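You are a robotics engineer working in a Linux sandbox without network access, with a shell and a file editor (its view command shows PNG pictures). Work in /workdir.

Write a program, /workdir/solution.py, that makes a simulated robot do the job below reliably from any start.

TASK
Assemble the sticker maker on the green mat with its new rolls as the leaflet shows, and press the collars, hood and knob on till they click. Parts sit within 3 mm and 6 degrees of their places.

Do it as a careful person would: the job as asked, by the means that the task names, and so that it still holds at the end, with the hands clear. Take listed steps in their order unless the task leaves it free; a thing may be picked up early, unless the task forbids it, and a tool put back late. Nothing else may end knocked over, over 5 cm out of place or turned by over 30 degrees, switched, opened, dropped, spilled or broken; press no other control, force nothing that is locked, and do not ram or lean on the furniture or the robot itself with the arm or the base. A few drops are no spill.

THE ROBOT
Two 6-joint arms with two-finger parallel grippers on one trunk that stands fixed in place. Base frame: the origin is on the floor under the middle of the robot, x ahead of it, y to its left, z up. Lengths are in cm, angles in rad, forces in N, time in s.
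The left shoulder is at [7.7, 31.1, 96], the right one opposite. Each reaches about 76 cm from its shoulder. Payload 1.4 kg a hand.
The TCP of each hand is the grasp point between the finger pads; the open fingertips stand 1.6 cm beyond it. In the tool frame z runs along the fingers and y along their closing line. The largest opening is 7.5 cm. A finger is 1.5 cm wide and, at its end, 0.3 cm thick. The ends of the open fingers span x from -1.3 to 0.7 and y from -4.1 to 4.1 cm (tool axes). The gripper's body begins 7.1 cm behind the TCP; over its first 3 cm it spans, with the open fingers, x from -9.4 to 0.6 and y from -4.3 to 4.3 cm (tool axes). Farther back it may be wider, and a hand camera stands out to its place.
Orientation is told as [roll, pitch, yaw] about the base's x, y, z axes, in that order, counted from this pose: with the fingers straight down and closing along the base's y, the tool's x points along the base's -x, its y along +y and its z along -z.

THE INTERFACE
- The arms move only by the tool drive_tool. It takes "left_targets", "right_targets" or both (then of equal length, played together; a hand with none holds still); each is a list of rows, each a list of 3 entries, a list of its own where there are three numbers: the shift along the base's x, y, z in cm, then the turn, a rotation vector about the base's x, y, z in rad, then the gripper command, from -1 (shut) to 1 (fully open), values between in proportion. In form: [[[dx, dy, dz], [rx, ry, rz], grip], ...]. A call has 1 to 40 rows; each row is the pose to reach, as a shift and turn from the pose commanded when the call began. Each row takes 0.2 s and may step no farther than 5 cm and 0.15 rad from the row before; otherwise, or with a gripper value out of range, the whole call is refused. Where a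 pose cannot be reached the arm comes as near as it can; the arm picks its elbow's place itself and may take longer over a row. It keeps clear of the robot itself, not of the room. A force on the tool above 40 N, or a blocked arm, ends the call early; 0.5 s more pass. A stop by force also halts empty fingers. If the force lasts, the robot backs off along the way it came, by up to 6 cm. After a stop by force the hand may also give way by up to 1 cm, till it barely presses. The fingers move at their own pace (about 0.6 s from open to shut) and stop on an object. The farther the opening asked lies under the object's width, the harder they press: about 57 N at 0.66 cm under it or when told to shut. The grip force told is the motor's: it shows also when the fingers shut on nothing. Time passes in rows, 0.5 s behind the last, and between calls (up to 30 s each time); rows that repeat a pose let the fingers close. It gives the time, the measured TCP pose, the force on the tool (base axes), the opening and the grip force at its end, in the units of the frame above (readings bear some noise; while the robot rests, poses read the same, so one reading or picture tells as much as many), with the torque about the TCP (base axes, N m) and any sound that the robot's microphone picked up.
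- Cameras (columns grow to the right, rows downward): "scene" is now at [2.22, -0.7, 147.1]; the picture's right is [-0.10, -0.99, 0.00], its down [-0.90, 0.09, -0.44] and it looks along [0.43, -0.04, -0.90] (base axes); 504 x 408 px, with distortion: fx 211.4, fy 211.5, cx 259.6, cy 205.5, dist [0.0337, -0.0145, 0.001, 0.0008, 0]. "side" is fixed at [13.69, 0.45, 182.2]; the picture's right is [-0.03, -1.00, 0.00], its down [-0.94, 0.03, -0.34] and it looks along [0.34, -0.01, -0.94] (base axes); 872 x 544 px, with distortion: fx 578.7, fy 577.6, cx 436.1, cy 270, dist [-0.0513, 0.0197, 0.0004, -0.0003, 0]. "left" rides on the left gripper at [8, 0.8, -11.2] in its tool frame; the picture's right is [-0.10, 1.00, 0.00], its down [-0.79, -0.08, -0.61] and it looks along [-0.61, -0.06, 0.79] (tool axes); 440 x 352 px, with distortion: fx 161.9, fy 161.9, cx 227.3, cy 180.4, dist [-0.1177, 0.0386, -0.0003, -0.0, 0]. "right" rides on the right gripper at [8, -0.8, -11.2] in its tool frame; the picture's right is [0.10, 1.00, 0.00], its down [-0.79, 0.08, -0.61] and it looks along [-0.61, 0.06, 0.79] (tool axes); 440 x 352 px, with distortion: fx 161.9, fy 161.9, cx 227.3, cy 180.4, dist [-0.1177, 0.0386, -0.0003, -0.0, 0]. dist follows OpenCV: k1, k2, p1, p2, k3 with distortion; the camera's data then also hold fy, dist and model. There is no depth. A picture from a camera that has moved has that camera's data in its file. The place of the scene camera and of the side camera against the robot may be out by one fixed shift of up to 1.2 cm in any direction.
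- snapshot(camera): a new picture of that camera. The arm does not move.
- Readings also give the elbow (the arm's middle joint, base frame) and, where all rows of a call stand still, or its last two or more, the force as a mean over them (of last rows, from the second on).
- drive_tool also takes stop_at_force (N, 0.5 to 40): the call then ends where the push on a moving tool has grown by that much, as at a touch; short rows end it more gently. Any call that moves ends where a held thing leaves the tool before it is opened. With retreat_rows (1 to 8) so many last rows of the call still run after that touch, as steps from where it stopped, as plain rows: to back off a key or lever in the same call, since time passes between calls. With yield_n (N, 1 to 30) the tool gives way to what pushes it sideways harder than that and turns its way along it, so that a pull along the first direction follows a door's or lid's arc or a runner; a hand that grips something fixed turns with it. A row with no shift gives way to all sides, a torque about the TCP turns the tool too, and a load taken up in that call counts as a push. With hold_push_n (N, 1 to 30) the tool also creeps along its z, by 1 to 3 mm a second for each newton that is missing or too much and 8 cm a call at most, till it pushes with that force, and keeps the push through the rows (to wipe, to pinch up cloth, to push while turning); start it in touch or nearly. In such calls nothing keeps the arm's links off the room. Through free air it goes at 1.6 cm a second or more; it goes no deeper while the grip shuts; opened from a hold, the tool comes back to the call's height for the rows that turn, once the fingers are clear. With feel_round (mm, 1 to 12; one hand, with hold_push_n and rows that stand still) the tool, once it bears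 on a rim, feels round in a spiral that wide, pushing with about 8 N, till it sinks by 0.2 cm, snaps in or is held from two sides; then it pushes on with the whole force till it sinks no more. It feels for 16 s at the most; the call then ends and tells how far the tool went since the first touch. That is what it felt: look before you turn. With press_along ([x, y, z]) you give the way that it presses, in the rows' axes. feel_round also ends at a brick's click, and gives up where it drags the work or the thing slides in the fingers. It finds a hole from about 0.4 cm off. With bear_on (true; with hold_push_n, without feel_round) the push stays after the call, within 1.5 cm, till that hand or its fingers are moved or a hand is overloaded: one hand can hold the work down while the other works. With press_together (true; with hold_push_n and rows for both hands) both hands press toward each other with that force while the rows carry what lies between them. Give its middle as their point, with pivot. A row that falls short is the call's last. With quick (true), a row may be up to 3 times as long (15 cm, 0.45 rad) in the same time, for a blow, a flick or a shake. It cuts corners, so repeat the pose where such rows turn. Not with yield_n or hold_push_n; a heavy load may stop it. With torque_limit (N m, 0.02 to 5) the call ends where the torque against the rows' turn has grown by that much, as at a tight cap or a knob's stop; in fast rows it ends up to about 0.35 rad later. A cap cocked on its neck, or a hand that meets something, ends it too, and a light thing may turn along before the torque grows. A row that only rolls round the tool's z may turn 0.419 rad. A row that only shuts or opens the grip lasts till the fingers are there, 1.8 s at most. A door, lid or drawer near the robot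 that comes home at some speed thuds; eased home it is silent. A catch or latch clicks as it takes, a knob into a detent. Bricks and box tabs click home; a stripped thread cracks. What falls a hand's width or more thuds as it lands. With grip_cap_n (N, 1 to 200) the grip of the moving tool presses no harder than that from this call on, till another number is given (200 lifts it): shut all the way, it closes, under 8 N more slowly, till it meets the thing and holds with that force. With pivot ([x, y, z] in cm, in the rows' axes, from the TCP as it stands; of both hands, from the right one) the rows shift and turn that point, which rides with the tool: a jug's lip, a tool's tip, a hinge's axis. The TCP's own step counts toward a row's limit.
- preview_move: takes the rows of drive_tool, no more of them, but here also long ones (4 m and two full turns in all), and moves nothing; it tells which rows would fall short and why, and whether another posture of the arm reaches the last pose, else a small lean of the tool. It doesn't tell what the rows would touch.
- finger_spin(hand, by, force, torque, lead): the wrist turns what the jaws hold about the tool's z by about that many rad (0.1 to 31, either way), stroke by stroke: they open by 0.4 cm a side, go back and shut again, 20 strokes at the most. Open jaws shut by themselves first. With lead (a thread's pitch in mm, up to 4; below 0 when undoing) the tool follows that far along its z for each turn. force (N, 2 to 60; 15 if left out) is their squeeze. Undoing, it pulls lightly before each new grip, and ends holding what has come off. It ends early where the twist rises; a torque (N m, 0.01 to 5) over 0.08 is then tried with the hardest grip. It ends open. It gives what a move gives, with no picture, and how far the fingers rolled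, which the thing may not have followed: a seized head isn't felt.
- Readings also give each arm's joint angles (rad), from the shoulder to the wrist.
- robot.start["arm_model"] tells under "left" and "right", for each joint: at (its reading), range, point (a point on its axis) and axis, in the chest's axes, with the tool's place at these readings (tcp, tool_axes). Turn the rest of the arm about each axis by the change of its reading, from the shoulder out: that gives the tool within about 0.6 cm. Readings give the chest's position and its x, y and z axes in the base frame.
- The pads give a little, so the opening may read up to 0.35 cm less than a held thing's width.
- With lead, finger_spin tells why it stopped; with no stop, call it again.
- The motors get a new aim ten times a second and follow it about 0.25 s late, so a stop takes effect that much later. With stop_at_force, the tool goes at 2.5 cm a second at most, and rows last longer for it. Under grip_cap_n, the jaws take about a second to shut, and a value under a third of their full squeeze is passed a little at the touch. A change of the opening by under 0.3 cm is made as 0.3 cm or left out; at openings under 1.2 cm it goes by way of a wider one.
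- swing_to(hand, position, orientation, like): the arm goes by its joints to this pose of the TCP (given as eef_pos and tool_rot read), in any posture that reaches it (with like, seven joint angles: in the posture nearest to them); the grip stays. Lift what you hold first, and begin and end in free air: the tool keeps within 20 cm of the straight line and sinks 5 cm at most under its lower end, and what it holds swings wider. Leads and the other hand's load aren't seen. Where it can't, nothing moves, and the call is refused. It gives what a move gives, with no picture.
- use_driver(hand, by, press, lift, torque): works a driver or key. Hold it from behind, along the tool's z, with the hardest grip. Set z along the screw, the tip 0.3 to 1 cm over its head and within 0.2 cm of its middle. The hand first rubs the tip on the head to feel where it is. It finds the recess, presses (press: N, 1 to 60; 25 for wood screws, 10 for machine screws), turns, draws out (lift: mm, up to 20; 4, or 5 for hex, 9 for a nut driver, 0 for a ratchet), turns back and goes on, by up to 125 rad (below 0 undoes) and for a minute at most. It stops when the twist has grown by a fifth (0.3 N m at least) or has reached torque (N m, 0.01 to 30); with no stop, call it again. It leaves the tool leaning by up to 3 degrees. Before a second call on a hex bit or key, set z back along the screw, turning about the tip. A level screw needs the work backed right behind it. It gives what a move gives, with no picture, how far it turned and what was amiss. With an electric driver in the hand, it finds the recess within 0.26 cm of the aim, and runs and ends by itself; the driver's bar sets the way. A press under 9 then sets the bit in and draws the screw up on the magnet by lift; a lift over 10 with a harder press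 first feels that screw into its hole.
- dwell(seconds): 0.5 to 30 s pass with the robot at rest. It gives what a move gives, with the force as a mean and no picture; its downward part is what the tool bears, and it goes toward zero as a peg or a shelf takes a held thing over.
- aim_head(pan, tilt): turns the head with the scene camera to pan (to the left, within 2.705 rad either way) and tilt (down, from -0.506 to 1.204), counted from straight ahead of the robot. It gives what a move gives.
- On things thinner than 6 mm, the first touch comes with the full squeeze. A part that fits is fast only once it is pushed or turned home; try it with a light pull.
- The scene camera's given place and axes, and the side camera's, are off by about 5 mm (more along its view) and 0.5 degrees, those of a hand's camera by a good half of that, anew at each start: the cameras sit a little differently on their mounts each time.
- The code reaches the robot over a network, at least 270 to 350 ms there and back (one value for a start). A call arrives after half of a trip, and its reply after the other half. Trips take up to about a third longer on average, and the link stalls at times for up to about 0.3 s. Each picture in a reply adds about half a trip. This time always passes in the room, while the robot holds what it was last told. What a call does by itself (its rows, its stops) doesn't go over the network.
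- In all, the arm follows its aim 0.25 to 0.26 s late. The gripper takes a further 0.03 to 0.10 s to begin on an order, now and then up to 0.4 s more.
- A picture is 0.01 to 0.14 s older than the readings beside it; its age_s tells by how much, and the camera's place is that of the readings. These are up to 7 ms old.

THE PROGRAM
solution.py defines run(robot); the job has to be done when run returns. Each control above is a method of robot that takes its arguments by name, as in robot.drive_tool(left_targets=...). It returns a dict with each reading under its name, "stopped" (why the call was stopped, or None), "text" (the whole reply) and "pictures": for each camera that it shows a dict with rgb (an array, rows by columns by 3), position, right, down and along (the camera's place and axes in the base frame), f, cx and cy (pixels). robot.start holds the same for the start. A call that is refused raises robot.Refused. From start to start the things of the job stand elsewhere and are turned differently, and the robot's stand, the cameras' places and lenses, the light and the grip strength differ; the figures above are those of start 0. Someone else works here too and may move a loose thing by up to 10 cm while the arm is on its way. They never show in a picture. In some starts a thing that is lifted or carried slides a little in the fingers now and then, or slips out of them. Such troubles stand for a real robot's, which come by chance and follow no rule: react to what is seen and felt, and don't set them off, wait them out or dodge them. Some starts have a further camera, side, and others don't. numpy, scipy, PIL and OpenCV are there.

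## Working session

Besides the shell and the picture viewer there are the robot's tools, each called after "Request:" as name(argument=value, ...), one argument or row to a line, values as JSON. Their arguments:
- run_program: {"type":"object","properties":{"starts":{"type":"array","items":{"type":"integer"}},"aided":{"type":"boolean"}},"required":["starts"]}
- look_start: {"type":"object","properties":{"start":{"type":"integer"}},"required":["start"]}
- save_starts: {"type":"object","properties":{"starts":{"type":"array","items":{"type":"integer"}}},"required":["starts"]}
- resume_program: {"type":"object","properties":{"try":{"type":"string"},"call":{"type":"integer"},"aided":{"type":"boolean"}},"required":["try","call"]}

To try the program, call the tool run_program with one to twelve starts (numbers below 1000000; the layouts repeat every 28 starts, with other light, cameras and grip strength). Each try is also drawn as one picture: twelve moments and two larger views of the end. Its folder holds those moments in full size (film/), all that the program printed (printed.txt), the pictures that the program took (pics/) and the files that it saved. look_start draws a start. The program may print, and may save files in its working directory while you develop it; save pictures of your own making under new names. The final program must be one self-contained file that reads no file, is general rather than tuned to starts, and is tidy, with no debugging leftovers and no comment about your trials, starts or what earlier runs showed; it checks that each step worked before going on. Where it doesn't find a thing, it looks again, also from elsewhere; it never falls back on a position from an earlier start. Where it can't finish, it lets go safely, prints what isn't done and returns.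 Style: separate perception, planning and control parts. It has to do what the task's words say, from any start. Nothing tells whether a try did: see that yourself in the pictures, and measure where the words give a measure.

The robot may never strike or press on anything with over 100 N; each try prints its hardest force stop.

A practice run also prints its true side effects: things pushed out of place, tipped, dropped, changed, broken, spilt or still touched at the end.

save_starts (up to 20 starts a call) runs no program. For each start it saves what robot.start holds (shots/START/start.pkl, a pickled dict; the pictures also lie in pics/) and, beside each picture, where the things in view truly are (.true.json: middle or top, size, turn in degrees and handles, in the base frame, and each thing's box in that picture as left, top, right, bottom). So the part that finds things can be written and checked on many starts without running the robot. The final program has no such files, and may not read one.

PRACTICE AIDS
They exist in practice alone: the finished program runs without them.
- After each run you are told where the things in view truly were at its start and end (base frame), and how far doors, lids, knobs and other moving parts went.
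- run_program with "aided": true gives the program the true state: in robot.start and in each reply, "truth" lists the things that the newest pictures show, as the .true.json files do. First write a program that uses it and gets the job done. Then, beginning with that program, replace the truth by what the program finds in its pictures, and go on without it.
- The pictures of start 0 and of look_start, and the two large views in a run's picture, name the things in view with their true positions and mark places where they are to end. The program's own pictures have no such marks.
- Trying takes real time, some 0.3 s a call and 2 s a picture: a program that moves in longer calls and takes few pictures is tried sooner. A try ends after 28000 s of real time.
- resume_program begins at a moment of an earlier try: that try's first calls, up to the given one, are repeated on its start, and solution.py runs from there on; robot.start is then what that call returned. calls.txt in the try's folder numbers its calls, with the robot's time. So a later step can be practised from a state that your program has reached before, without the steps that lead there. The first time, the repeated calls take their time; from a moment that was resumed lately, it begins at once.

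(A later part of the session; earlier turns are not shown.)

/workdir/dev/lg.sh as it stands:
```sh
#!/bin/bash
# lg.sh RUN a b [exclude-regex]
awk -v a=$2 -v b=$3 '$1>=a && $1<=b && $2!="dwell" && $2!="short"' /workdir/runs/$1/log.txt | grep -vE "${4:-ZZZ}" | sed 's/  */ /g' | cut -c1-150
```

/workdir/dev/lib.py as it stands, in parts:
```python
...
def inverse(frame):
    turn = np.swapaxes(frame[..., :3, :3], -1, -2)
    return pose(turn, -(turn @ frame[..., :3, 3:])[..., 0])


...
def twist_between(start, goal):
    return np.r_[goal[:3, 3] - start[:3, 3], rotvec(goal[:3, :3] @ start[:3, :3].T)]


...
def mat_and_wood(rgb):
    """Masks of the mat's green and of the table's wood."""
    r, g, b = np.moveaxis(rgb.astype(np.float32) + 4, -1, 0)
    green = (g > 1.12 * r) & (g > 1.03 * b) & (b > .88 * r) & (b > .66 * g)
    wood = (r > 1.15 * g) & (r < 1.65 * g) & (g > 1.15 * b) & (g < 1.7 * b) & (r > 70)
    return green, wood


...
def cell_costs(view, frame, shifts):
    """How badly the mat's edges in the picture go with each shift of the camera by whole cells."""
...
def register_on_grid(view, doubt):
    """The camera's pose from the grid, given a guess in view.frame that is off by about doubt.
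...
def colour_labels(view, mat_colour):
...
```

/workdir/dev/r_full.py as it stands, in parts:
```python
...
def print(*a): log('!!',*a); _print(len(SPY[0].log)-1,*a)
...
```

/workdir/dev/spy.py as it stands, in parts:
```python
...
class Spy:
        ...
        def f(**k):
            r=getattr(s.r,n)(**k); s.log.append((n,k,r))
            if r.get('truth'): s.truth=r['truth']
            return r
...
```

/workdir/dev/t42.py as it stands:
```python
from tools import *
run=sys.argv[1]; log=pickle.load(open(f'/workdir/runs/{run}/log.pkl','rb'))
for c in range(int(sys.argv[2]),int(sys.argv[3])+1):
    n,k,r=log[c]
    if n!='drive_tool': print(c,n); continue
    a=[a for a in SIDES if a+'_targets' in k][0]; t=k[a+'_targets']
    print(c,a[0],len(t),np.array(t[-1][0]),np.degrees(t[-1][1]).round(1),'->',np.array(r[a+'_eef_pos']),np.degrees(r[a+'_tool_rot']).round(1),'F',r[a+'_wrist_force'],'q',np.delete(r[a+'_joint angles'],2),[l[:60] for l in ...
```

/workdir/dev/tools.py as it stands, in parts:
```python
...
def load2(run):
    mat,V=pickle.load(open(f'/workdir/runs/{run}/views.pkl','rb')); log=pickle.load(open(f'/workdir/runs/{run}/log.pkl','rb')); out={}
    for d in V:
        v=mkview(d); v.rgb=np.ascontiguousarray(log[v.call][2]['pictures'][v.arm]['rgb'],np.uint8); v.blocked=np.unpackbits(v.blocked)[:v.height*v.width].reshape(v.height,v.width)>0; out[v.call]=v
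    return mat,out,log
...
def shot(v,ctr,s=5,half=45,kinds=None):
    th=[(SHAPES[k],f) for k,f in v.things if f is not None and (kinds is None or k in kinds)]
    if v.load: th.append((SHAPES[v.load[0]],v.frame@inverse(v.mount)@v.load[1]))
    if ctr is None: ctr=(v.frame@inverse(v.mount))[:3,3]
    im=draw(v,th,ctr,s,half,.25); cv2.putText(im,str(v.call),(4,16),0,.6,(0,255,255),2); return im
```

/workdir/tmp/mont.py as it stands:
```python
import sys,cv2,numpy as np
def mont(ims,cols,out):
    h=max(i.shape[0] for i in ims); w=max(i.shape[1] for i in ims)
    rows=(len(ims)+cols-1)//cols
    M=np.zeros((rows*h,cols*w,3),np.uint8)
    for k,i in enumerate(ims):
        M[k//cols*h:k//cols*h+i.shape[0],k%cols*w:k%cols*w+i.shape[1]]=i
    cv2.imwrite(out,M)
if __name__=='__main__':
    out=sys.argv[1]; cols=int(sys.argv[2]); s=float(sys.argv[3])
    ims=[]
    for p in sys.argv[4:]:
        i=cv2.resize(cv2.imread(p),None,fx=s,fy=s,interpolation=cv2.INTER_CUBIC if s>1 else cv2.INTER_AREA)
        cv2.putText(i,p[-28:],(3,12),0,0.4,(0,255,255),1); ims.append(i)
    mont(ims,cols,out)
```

View /workdir/tmp/a.png

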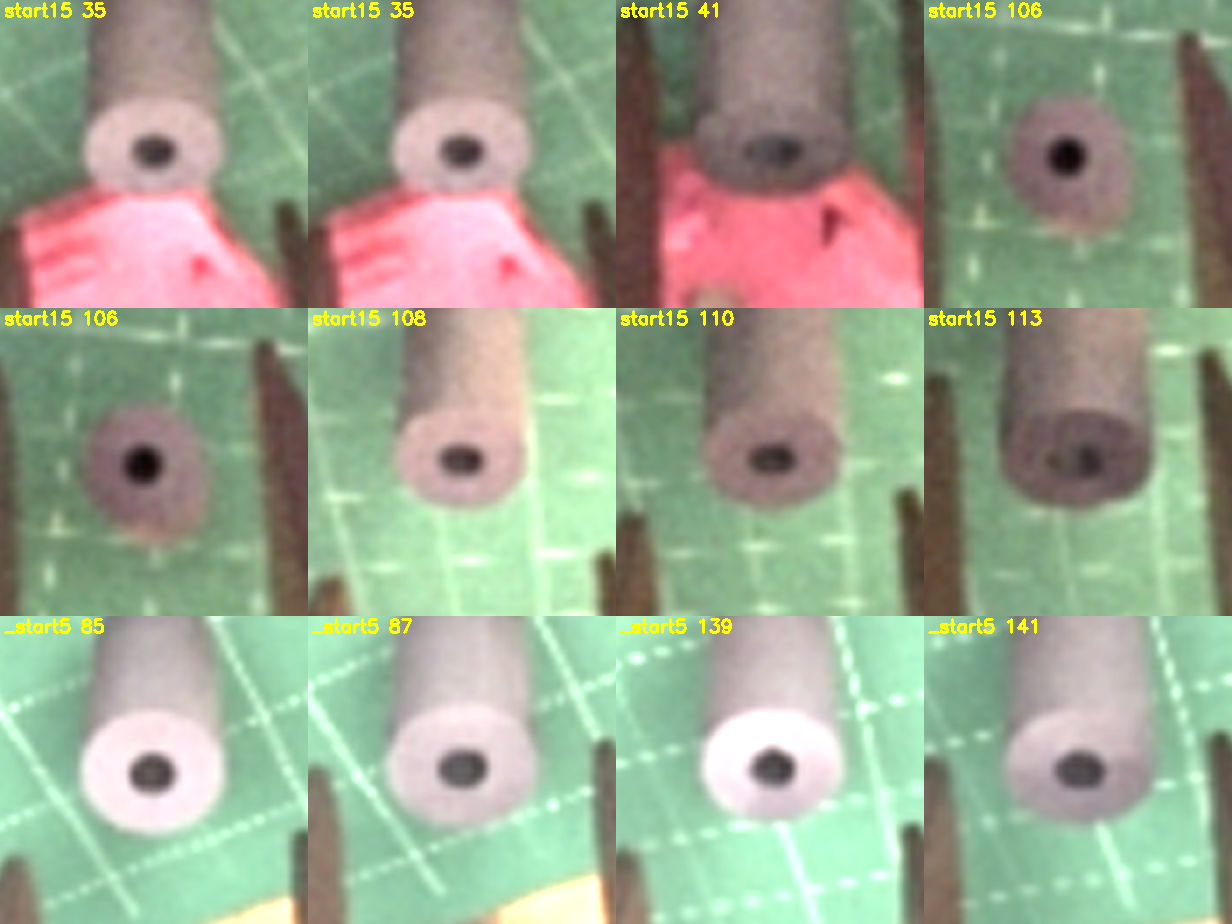

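```bash
cd /workdir/dev; ./lg.sh 024_start13 500 705 "hover|grasp|touch|press |pushed" | cut -c1-130; python t42.py 024_start13 578 582 | cut -c1-200
```

```text
 501 LEG collar left c12.2 w2.4 take y-10 p20 [15.11 21.93] t0 put y-30 p20 [ 0. 14.] t0 relay
 503 refit collar [0.1 -0.3 -0.0 | 0.0 0.0 -0.1] 0.81 n58 T(-0.2 -0.1 0.2 t0/0) 
 505 refit collar [-0.0 0.0 -0.0 | 0.0 0.0 -0.1] 0.80 n57 T(-0.2 -0.1 0.2 t0/0) 
 510 refit collar [-0.1 -0.3 -0.0 | 0.0 -0.0 0.0] 0.67 n57 T(-0.1 0.2 0.2 t0/0) 
 512 held [-0.6 0.0 -1.5 | 0.0 -0.3 0.1] [0.0 0.0 0.0 | -0.1 -0.0 0.0] 2.23
 514 inhand w2.23 T(-0.2 0.1 -0.1 t1/1) 
 516 inhand w2.23 T(0.3 0.3 0.4 t1/1) 
 519 inhand w2.23 T(0.2 -0.3 0.4 t0/0) 
 523 refit collar [0.3 0.0 -0.0 | 0.0 -0.0 -0.1] 0.81 n56 T(-0.5 0.3 0.3 t0/0) 
 523 LEG collar right c7.2 w2.4 take y40 p40 [ 0.05 13.97] t0 put y-31 p40 [13.65 -3.57] t0 
 526 refit collar [0.0 0.1 -0.0 | 0.0 0.0 -0.0] 0.77 n54 T(-0.5 0.2 0.3 t0/0) 
 528 refit collar [0.1 0.1 0.0 | 0.0 -0.0 -0.0] 0.81 n52 T(-0.6 0.1 0.3 t0/0) 
 531 refit collar [0.3 0.4 0.0 | 0.0 -0.0 0.0] 0.70 n50 T(-0.9 -0.2 0.3 t0/0) 
 533 held [-1.1 -0.0 0.4 | 0.0 -0.1 0.0] [0.0 0.0 0.0 | -0.0 0.0 0.0] 2.23
 535 inhand w2.23 T(-1.0 -0.4 0.3 t1/1) 
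 537 inhand w2.23 T(-0.9 1.1 0.3 t1/1) 
 537 refit base [0.5 -1.3 -0.0 | 0.0 -0.0 0.5] 0.62 n522 
 541 inhand w2.23 T(-0.7 0.9 0.3 t0/0) 
 541 refit base [-0.3 0.1 -0.0 | 0.0 -0.0 0.2] 0.60 n499 
 547 lowered [0.8 0.6 0.8 | -0.0 -0.2 -0.1]
 551 pressed [1.3 -1.3 -0.9 | -0.3 -0.8 -0.2]
 553 LEG hood right c5.3 w3.9 take y-11 p22 [ 4.44 -26.19] t0 put y20 p22 [ 8.9 -0.03] t0 
 555 refit hood [-0.2 0.1 0.0 | -0.0 -0.0 -0.1] 0.50 n292 T(-0.2 -0.2 -0.0 t0/0) 
 557 refit hood [0.1 0.2 0.0 | 0.0 -0.0 -0.1] 0.46 n290 T(-0.2 -0.4 -0.0 t0/0) 
 562 refit hood [0.1 0.4 0.0 | 0.0 -0.0 -0.1] 0.38 n279 T(-0.3 -0.8 -0.0 t0/0) 
 564 held [0.9 1.2 -0.0 | -0.2 0.4 0.0] [0.0 0.0 0.0 | 0.0 0.0 0.0] 3.97
 566 inhand w3.97 T(0.1 -1.2 0.8 t2/2) 
 568 inhand w3.97 T(-0.0 -0.5 1.3 t1/0) 
 568 refit base [0.5 -0.3 0.0 | 0.0 -0.0 -0.4] 0.59 n927 
 571 inhand w3.97 T(0.2 -1.0 0.9 t1/0) 
 571 refit base [-0.1 -0.1 0.0 | 0.0 -0.0 -0.1] 0.52 n890 
 577 lowered [-0.4 0.5 2.8 | 0.1 -0.2 -0.2]
 581 !! Note: a move was refused (row 3 steps farther than a row can; nothing moved).
 585 inhand w3.97 T(2.2 1.2 1.8 t5/1) 
 589 inhand w3.97 T(0.6 -2.5 1.5 t1/2) 
 595 refit hood [-0.7 0.2 -0.0 | -0.0 0.0 -0.1] 0.20 n269 T(11.4 -18.3 11.0 t0/0) 
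 595 !! Note: the hood is not where it was.
 636 LEG hood right c12.9 w1.3 take y-27 p-2 [ 0.9 -23.22] t1 put y60 p-2 [ -4. -20.] t0 relay
 638 refit hood [0.4 -0.0 -0.0 | -0.0 -0.0 0.0] 0.55 n175 T(0.5 -0.2 0.6 t0/1) 
 640 refit hood [0.0 -0.0 -0.0 | 0.0 -0.0 0.0] 0.57 n174 T(0.5 -0.2 0.6 t0/1) 
 643 refit hood [-0.0 -0.2 0.0 | 0.0 -0.0 -0.0] 0.54 n170 T(0.5 0.1 0.6 t0/1) 
 645 held [0.2 0.8 -0.9 | -0.2 -0.5 -0.2] [0.0 0.0 0.0 | 0.0 0.0 0.0] 1.36
 647 inhand w1.36 T(0.7 0.1 0.3 t1/1) 
 649 inhand w1.36 T(1.0 -0.4 0.2 t2/2) 
 653 inhand w1.36 T(0.3 -1.3 0.0 t1/0) 
 659 refit hood [0.3 1.1 0.0 | 0.0 0.0 0.4] 0.46 n165 T(1.6 -0.3 11.0 t0/0) 
 659 LEG hood right c8.0 w3.9 take y-30 p22 [ -4.16 -19.77] t0 put y19 p22 [ 8.94 -0.08] t0 
 661 refit hood [0.7 -1.0 -0.0 | -0.0 -0.0 0.1] 0.30 n293 T(0.9 0.7 11.0 t0/0) 
 663 refit hood [-0.0 -0.3 0.0 | -0.0 0.0 0.0] 0.28 n289 T(0.9 1.0 11.0 t0/0) 
 668 refit hood [0.3 0.5 0.0 | -0.0 0.0 -0.0] 0.28 n283 T(0.6 0.5 11.0 t0/0) 
 672 held [4.9 -0.8 7.0 | 0.0 0.5 0.4] [0.0 0.0 0.0 | 0.0 0.0 0.0] 3.97
 674 inhand w3.97 T(0.5 0.9 10.9 t0/0) 
 679 inhand w3.97 T(-0.1 0.9 10.3 t1/1) 
 679 refit base [1.1 0.2 0.0 | -0.0 0.0 -0.2] 0.16 n929 
 679 !! Note: the base is not where it was.
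 682 inhand w3.97 T(0.0 0.5 9.5 t3/4) 
 684 inhand w3.97 T(2.0 0.8 10.2 t7/6) 
 686 inhand w3.97 T(0.5 -0.3 10.1 t4/4) 
 688 inhand w3.97 T(0.7 1.7 10.0 t5/5) 
 690 inhand w3.97 T(1.7 1.6 10.0 t7/7) 
 692 inhand w3.97 T(0.2 -0.3 10.3 t4/4) 
 694 inhand w3.97 T(-0.0 1.3 10.2 t4/4) 
 697 inhand w3.97 T(-0.3 1.1 10.4 t0/0) 
 703 refit hood [0.1 0.7 0.0 | -0.0 -0.0 0.8] 0.21 n204 T(-0.4 0.1 11.0 t0/0) 
 703 !! Note: the hood is not where it was.
578 r 4 [-2.17 -1.29 -3.54] [-3.6  6.   0. ] -> [53.74 -1.76 83.87] [  1.1 -25.2  23.7] F [4.6, 2.6, 5.4] q [0.54 1.   0.93 0.78 1.6  0.11] [] 
579 r 4 [-2.03 -1.2  -2.75] [-3.1  5.2  0. ] -> [53.46 -1.66 83.61] [  1.4 -24.9  23.8] F [2.7, 1.0, 8.1] q [0.54 0.99 0.94 0.77 1.6  0.11] [] 
580 r 4 [-2.16 -1.28 -2.48] [-3.   5.2  0. ] -> [53.52 -1.81 83.41] [  1.4 -24.3  23.7] F [3.0, 1.6, 15.0] q [0.53 1.   0.93 0.78 1.6  0.11] [] 
581 r 4 [-2.26 -1.34 -2.2 ] [-3.   5.2  0. ] -> [53.39 -1.86 82.92] [  1.4 -24.1  23.7] F [4.5, 2.4, 18.4] q [0.54 1.   0.94 0.77 1.59 0.11] ['heard: snap'] 
582 r 7 [ 0.   -0.01  9.  ] [-0. -0. -0.] -> [47.85 -4.86 84.32] [ 0.5 -9.4 23.1] F [-2.8, -1.9, -1.7] q [0.53 0.99 0.89 1.1  1.58 0.13] [] 
```

```bash
cd /workdir/dev; ./lg.sh 024_start6 500 610 "hover|grasp|touch|press |pushed" | cut -c1-130; python t42.py 024_start6 546 552 | cut -c1-200
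```

```text
 501 inhand w1.35 T(-18.5 0.9 0.6 t1/1) 
 501 refit base [-0.4 0.9 -0.0 | 0.0 0.0 -0.1] 0.55 n702 
 523 inhand w1.35 T(-19.4 0.7 1.1 t1/0) 
 523 refit base [-0.2 0.1 0.0 | -0.0 -0.0 -0.2] 0.34 n743 
 523 !! Note: the base is not where it was.
 526 inhand w1.35 T(-20.0 -0.5 3.6 t11/10) 
 528 inhand w1.35 T(-13.1 -10.6 8.0 t19/18) 
 532 inhand w1.35 T(-4.3 -16.8 6.0 t14/14) OFFGRID
 534 inhand w1.35 T(-18.8 2.0 7.3 t11/10) 
 536 inhand w1.35 T(-12.3 -10.1 8.3 t18/17) 
 540 inhand w1.35 T(-3.6 -16.2 5.5 t14/14) OFFGRID
 542 inhand w1.35 T(-10.6 -15.9 -0.6 t5/3) 
 548 inhand w1.35 T(-7.5 -8.9 -2.1 t16/1) 
 549 !! Note: the right hand was stopped (stopped in row 5 (right hand): the force on the tool passed its limit at 40 N (the readi
 552 inhand w1.35 T(-11.9 2.2 -0.3 t3/12) 
 554 inhand w1.35 T(-7.9 -3.8 3.8 t4/18) 
 558 inhand w1.35 T(-3.5 -9.9 0.4 t2/13) OFFGRID
 560 inhand w1.35 T(-11.1 -4.8 -1.6 t13/1) 
 564 inhand w1.35 T(-15.7 -7.6 -1.2 t6/2) 
 570 refit hood [2.9 -1.9 -0.0 | -0.0 -0.0 -1.7] 0.27 n251 T(-23.2 -13.6 5.0 t3/0) 
 593 LEG hood left c5.9 w3.9 take y-62 p38 [ 0.95 -17.67] t0 put y-91 p38 [ 1.45 -1.64] t0 
 595 refit hood [-0.2 -0.8 0.0 | -0.0 0.0 -0.5] 0.08 n268 T(-23.0 -12.8 5.0 t3/0) 
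 595 !! Note: the hood is not where it was.
 609 LEG hood right c7.0 w3.9 take y119 p37 [ -0.99 -19.01] t4 put y89 p38 [ 1.45 -1.64] t0 
546 snapshot
547 dwell
548 snapshot
549 r 5 [-0.64  0.22 -2.22] [-1.   0.6  1. ] -> [51.47 -6.47 84.68] [  3.8 -39.3  55.1] F [-0.3, 0.0, -0.5] q [ 0.38  0.68  1.54  0.35  1.16 -0.48] [] stopped in row 5 (right hand): the force on the t
550 r 3 [ 0.   -0.01  1.01] [ 0. -0. -0.] -> [51.5  -6.48 84.71] [  3.6 -39.2  55.3] F [-0.2, -0.4, -0.3] q [ 0.38  0.68  1.54  0.35  1.16 -0.48] [] 
551 r 26 [-12.33  13.26  10.44] [ -7.5  11.4 -59. ] -> [38.99  6.63 94.47] [  0.1 -24.5  -1.5] F [0.8, 0.5, -1.6] q [0.88 0.78 0.89 1.2  1.9  0.86] [] 
552 snapshot
```

```bash
cd /workdir/dev; ./lg.sh 024_start6 470 501 "hover|touch|press |pushed" | cut -c1-130; python t42.py 024_start6 486 530 | grep -v "snapshot\|dwell" | cut -c1-170; python - <<'EOF'
from tools import *
mat,V,log=load2('024_start6'); cs=[c for c in V if 480<c<525]; print(cs)
cv2.imwrite('/workdir/tmp/a.png',np.vstack([np.hstack([shot(V[c],None,2,110) for c in r]) for r in (cs[:3],cs[-3:])]))
EOF
```

```text
 471 lowered [0.4 0.0 0.8 | 0.1 0.3 -0.1]
 475 pressed [0.3 -0.4 -0.4 | -0.4 0.0 0.1]
 477 LEG hood right c8.0 w1.3 take y73 p38 [ 5.52 -24.51] t0 put y-2 p38 [ 2. -1.97] t0 
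 482 refit hood [4.6 -2.2 -0.0 | -0.0 -0.0 0.3] 0.32 n261 T(-6.4 2.3 -0.0 t0/0) 
 484 refit hood [0.4 0.0 0.0 | -0.0 -0.0 -0.0] 0.32 n232 T(-6.9 2.2 -0.0 t0/0) 
 489 refit hood [0.1 -0.2 0.0 | 0.0 0.0 -0.4] 0.34 n237 T(-7.0 2.4 -0.0 t0/0) 
 489 grasp [-0.0 0.7 1.3 | 0.1 0.2 -0.5]
 491 held [-1.1 -0.2 -0.7 | -0.2 -0.0 0.2] [0.0 0.0 0.0 | 0.0 0.0 0.0] 1.35
 495 inhand w1.35 T(-7.3 21.8 1.7 t3/3) 
 497 inhand w1.35 T(-20.4 2.8 2.4 t3/3) 
 497 refit base [0.0 -0.7 -0.0 | 0.0 0.0 0.4] 0.54 n666 
 501 inhand w1.35 T(-18.5 0.9 0.6 t1/1) 
 501 refit base [-0.4 0.9 -0.0 | 0.0 0.0 -0.1] 0.55 n702 
486 r 3 [-0.1  -0.14 -0.15] [-0.3  0.1 -0.1] -> [ 55.06 -15.27  83.2 ] [  2.6 -39.   70.1] F [0.4, -0.1, -0.3] q [ 0.16  0.84  1.29  0.68  0.96 -0.97] [] 
487 r 4 [ 0.02 -0.16 -1.11] [-0.1 -0.3  0.1] -> [ 55.2  -15.3   82.39] [  1.8 -39.   70.5] F [0.4, -0.7, 0.2] q [ 0.16  0.85  1.31  0.65  0.97 -0.97] [] 
488 r 3 [-0.08 -0.09 -0.21] [0.1 0.2 0.1] -> [ 55.08 -15.44  82.07] [  2.  -39.   70.6] F [-0.1, 0.0, 0.3] q [ 0.16  0.85  1.31  0.64  0.97 -0.98] [] 
490 r 1 [0. 0. 0.] [0. 0. 0.] -> [ 55.07 -15.43  82.02] [  2.1 -38.9  70.5] F [-0.3, -0.4, 0.1] q [ 0.16  0.85  1.31  0.64  0.97 -0.98] [] 
492 r 4 [ 0.   -0.06  2.51] [ 0. -0. -0.] -> [ 54.23 -15.59  82.79] [  4.9 -37.7  68.8] F [-0.5, -0.9, -1.5] q [ 0.16  0.84  1.29  0.72  0.97 -0.98] [] 
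496 r 31 [-3.18 21.83  8.05] [ -3.1  -0.7 -75.6] -> [51.07  5.78 91.79] [ -2.2 -36.1  -1.9] F [0.0, -0.9, -1.8] q [0.76 1.2  0.26 1.24 2.03 0.69] [] 
498 r 10 [ 0.    0.35 -6.33] [ 2.8 -0.8 -0.5] -> [51.52  6.32 86.26] [  2.1 -38.4  -5.2] F [0.2, 1.0, -0.5] q [0.76 1.   0.87 0.75 2.03 0.71] [] 
499 r 4 [-0.44 -0.18 -0.85] [-0.4  1.8  0.4] -> [51.47  6.17 85.69] [  1.9 -38.   -5.1] F [0.6, 0.0, -1.2] q [0.75 1.   0.89 0.74 2.02 0.71] [] 
500 r 3 [-0.39 -0.03 -0.28] [-0.4  1.3  0.4] -> [51.47  6.24 85.61] [  1.7 -37.6  -4.9] F [0.7, 0.3, -2.0] q [0.75 1.02 0.87 0.76 2.02 0.71] [] 
502 r 5 [-0.34  0.04 -0.57] [0.  0.7 0.2] -> [51.46  6.23 85.09] [  1.7 -37.3  -4.9] F [1.4, 0.1, -0.9] q [0.75 1.02 0.88 0.75 2.02 0.71] [] 
503 r 5 [-0.32  0.06 -0.56] [0.  0.5 0.2] -> [51.42  6.23 84.62] [  2.  -37.3  -5. ] F [3.6, 1.0, -0.3] q [0.75 1.02 0.9  0.73 2.01 0.71] [] 
504 r 7 [-0.29  0.06 -1.39] [-0.2  0.5  0.1] -> [51.38  6.26 84.57] [  2.3 -37.4  -5.2] F [2.0, 0.2, 3.1] q [0.75 1.01 0.92 0.71 2.01 0.71] [] 
505 r 3 [ 0.01 -0.02  1.8 ] [ 0. -0.  0.] -> [51.06  5.93 84.83] [  1.3 -36.4  -4.7] F [1.9, -1.5, -2.2] q [0.75 1.02 0.9  0.75 2.01 0.72] [] 
506 r 3 [-0.05  0.36  0.56] [ 0.2 -0.2  0.3] -> [50.97  5.97 84.91] [  1.1 -36.1  -4.6] F [2.8, -0.3, -1.6] q [0.75 1.02 0.88 0.77 2.01 0.72] [] 
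507 r 3 [0.04 0.32 0.48] [ 0.4 -0.5  0.3] -> [50.82  6.1  85.1 ] [  0.9 -36.   -4.4] F [1.1, -0.6, -2.8] q [0.75 1.02 0.87 0.78 2.01 0.72] [] 
508 r 3 [0.14 0.13 0.21] [ 0.3 -0.4  0.2] -> [50.78  6.18 85.19] [  1.1 -35.9  -4.4] F [2.3, -0.7, -2.0] q [0.76 1.02 0.87 0.78 2.   0.72] [] 
509 r 4 [ 0.16  0.09 -0.24] [ 0.2 -0.5  0.1] -> [50.8   6.32 84.92] [  1.3 -36.1  -4.3] F [2.8, -0.6, -1.9] q [0.76 1.02 0.88 0.77 2.   0.72] [] 
510 r 4 [ 0.14 -0.   -0.37] [ 0.1 -0.3 -0.1] -> [50.8   6.33 84.84] [  1.2 -36.1  -4.3] F [1.6, -1.0, -3.0] q [0.76 1.02 0.88 0.77 2.   0.72] [] 
511 r 8 [ 0.14 -0.01 -1.59] [ 0.2 -0.3 -0. ] -> [50.8   6.47 84.5 ] [  1.9 -36.6  -4.3] F [0.3, -1.6, 2.5] q [0.76 1.01 0.92 0.72 2.   0.71] [] 
512 r 3 [ 0.01 -0.02  1.8 ] [ 0. -0.  0.] -> [50.78  6.35 84.87] [  1.5 -36.3  -4.1] F [-0.1, -1.4, -2.8] q [0.76 1.01 0.9  0.75 2.   0.71] [] 
513 r 3 [ 0.16 -0.04  0.37] [ 0.  -0.2 -0.3] -> [50.8   6.36 84.95] [  1.5 -36.1  -4.1] F [0.7, 1.1, -2.1] q [0.76 1.02 0.88 0.76 2.   0.71] [] 
514 r 3 [ 0.15 -0.05  0.31] [ 0.  -0.3 -0.3] -> [50.83  6.39 85.21] [  1.7 -36.1  -4.3] F [0.4, -0.5, -1.8] q [0.76 1.02 0.87 0.77 2.   0.72] [] 
515 r 3 [ 0.13 -0.07  0.13] [-0.1 -0.3 -0.2] -> [50.85  6.41 85.37] [  1.5 -36.1  -4.3] F [0.2, -1.8, -2.5] q [0.76 1.02 0.86 0.78 2.   0.72] [] 
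516 r 4 [ 0.11 -0.07 -0.42] [ 0.  -0.3 -0.1] -> [50.84  6.46 84.9 ] [  1.7 -36.2  -4.4] F [1.5, 0.5, -0.9] q [0.76 1.02 0.88 0.76 2.   0.72] [] 
517 r 4 [ 0.11 -0.1  -0.35] [-0.1 -0.2 -0.1] -> [50.87  6.44 84.73] [  1.8 -36.3  -4.4] F [1.4, 1.1, -1.5] q [0.76 1.02 0.89 0.75 2.   0.72] [] 
518 r 7 [ 0.09 -0.09 -1.48] [-0.2 -0.2 -0.2] -> [50.94  6.43 84.52] [  1.7 -37.   -4.4] F [1.1, 3.0, 4.3] q [0.76 1.01 0.92 0.72 2.01 0.71] [] 
519 r 4 [-0.98 -0.64 -1.82] [-1.9  2.9  0.3] -> [50.84  6.49 84.47] [  1.8 -37.   -4.1] F [0.7, 1.4, 6.2] q [0.76 1.01 0.93 0.71 2.01 0.71] [] 
520 r 4 [0.98 0.64 1.82] [ 1.9 -2.9 -0.3] -> [50.91  6.48 84.55] [  2.  -37.4  -4.1] F [0.9, -0.6, 2.2] q [0.76 1.   0.94 0.7  2.01 0.7 ] [] 
521 r 3 [ 0.01 -0.02  1.8 ] [ 0. -0.  0.] -> [50.88  6.41 84.81] [  1.7 -37.1  -4. ] F [-1.4, -0.8, -2.4] q [0.76 1.   0.92 0.72 2.01 0.71] [] 
522 r 3 [ 0.09 -0.09  0.41] [-0.   0.4 -0.4] -> [50.97  6.38 85.33] [  1.7 -36.6  -4.5] F [0.3, 0.4, -1.8] q [0.76 1.02 0.88 0.76 2.01 0.72] [] 
524 r 3 [ 0.   -0.01  1.  ] [-0. -0.  0.] -> [51.    6.3  86.15] [  1.5 -36.5  -4.5] F [-2.2, -4.6, -3.1] q [0.75 1.02 0.84 0.81 2.01 0.72] [] 
525 r 13 [-11.85   0.53   8.98] [ 0.8 10.2  1.6] -> [39.34  6.86 95.09] [  1.3 -26.1  -3. ] F [3.1, 4.7, -0.9] q [0.89 0.76 0.89 1.19 1.92 0.88] [] 
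527 r 12 [ 4.94 -6.46  0.89] [-1.   6.5 40.3] -> [44.09  0.65 96.26] [  3.2 -19.1  36.1] F [0.9, 0.9, -1.4] q [0.66 0.78 0.81 1.22 1.52 0.03] [] 
529 r 12 [ 5.1  -4.93 -1.04] [ 4.5 -4.  40.5] -> [49.2  -4.28 95.5 ] [  3.3 -25.4  77. ] F [-0.2, -0.4, -1.8] q [ 0.48  0.92  0.59  1.38  1.2  -0.83] [] 
[482, 484, 489, 491, 495, 497, 501, 523]
```

View /workdir/tmp/a.png

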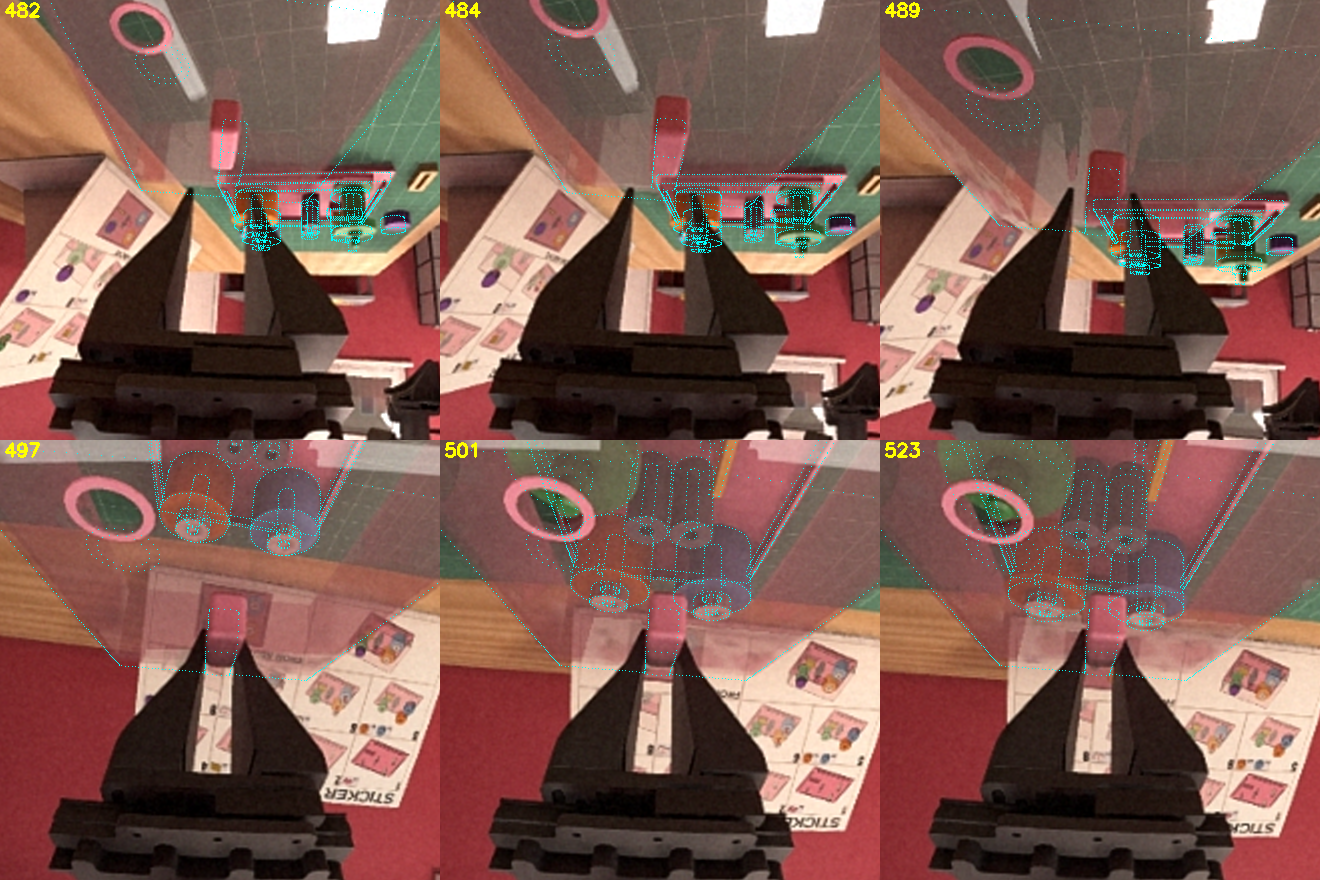

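```bash
cd /workdir/dev; cat > t49.py <<'EOF'
from tools import *
import lib
mat,V,log=load2('024_start6')
for c,v in V.items():
    if v.arm=='right' and c<503: print(c,twist_between(inverse(mat)@v.told,v.frame)*[1,1,1,57,57,57],np.delete(log[c][2].get('right_joint angles',np.zeros(7)),2),v.on_grid)
for c in (482,484,489,491,495):
    v=V[c]; f,lead=register_on_grid(v,.5); print(c,f.share,f.count,f.spread*[1,1,1,57,57,57],lead, cell_costs(v,v.frame,np.array([[0,0],[0,2],[0,-2],[2,0],[-2,0.]])))
EOF
python t49.py
```

```text
20 [-1.08  0.53  0.44 -0.94 -1.14  1.41] [0. 0. 0. 0. 0. 0.] True
22 [-1.22  0.81  0.46 -1.21 -0.89  1.39] [0. 0. 0. 0. 0. 0.] True
24 [-0.56  0.34  0.21  0.27 -0.33  1.69] [0. 0. 0. 0. 0. 0.] True
26 [-0.95  0.36  0.73 -1.49 -1.27  1.38] [0. 0. 0. 0. 0. 0.] True
28 [-1.31  0.41  0.22 -1.39 -1.2   0.99] [0. 0. 0. 0. 0. 0.] True
30 [-1.15  0.54  0.16 -1.2  -1.51  1.32] [0. 0. 0. 0. 0. 0.] True
32 [-0.98  0.22  0.5  -1.46 -1.76  1.36] [0. 0. 0. 0. 0. 0.] True
482 [-0.92 -2.02  0.58 -1.76 -1.13  1.11] [0. 0. 0. 0. 0. 0.] True
484 [-0.94 -2.2   0.49 -1.45 -1.26  0.91] [0. 0. 0. 0. 0. 0.] True
489 [-0.98 -1.91  0.51 -1.51 -1.19  1.05] [0. 0. 0. 0. 0. 0.] True
491 [-0.99 -1.97  0.55 -1.47 -1.35  1.01] [0. 0. 0. 0. 0. 0.] True
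495 [-0.89 -3.91  0.47 -1.67 -1.02  1.28] [0. 0. 0. 0. 0. 0.] True
497 [-1.22  0.41 -0.26 -1.12 -1.12  1.36] [0. 0. 0. 0. 0. 0.] True
501 [-1.32  0.53 -0.08 -1.57 -1.3   0.84] [0. 0. 0. 0. 0. 0.] True
482 0.9557021677662583 1014 [0.02 0.02 0.03 0.06 0.07 0.04] 0.7100000664130235 [33.3 67.8 24.3 57.  68.1]
484 0.9554973821989529 730 [0.03 0.02 0.01 0.06 0.06 0.05] 3.180437194035262 [ 9.   4.2  9.  27.6 41.4]
489 0.9389002036659878 461 [0.05 0.02 0.06 0.08 0.11 0.07] 18.17986995361558 [48.  99.3 16.5 58.5 61.5]
491 0.9400428265524625 439 [0.05 0.03 0.08 0.08 0.15 0.08] 19.086471384618854 [ 52.5 106.8  18.9  64.2  66. ]
495 0.9487179487179487 296 [0.03 0.02 0.03 0.08 0.1  0.05] 9.719028032325305 [36.3 81.9 18.6 51.9 58.2]
```

```bash
cd /workdir/dev; cat > t50.py <<'EOF'
from tools import *
mat,V,log=load2('024_start6'); ims=[]
for c in (482,489,495):
    v=V[c]; g,w=mat_and_wood(cv2.medianBlur(v.rgb,3)); im=v.rgb[...,::-1].copy(); o=im.copy(); o[g]=(0,255,0); o[w]=(0,140,255); ims.append(np.vstack([im,o]))
    lab=colour_labels(v,v.mat_colour); print(v.mat_colour)
v=V[482]
for p in ((60,100),(90,130),(120,160),(230,60),(380,100),(20,150),(330,140),(150,150)): print(p,v.rgb[p[1]-1:p[1]+2,p[0]-1:p[0]+2].mean((0,1)))
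cv2.imwrite('/workdir/tmp/a.png',np.hstack(ims))
EOF
python t50.py
```

```text
[104. 133. 105.]
[ 99. 126.  99.]
[ 92. 117.  92.]
(60, 100) [188.44 126.11  86.44]
(90, 130) [163.   103.78  72.11]
(120, 160) [117.22  69.56  49.67]
(230, 60) [110.78  93.11  83.11]
(380, 100) [106.22 137.89 109.  ]
(20, 150) [139.44  43.78  47.33]
(330, 140) [108.44 138.67 109.67]
(150, 150) [98.44 59.89 54.89]
```

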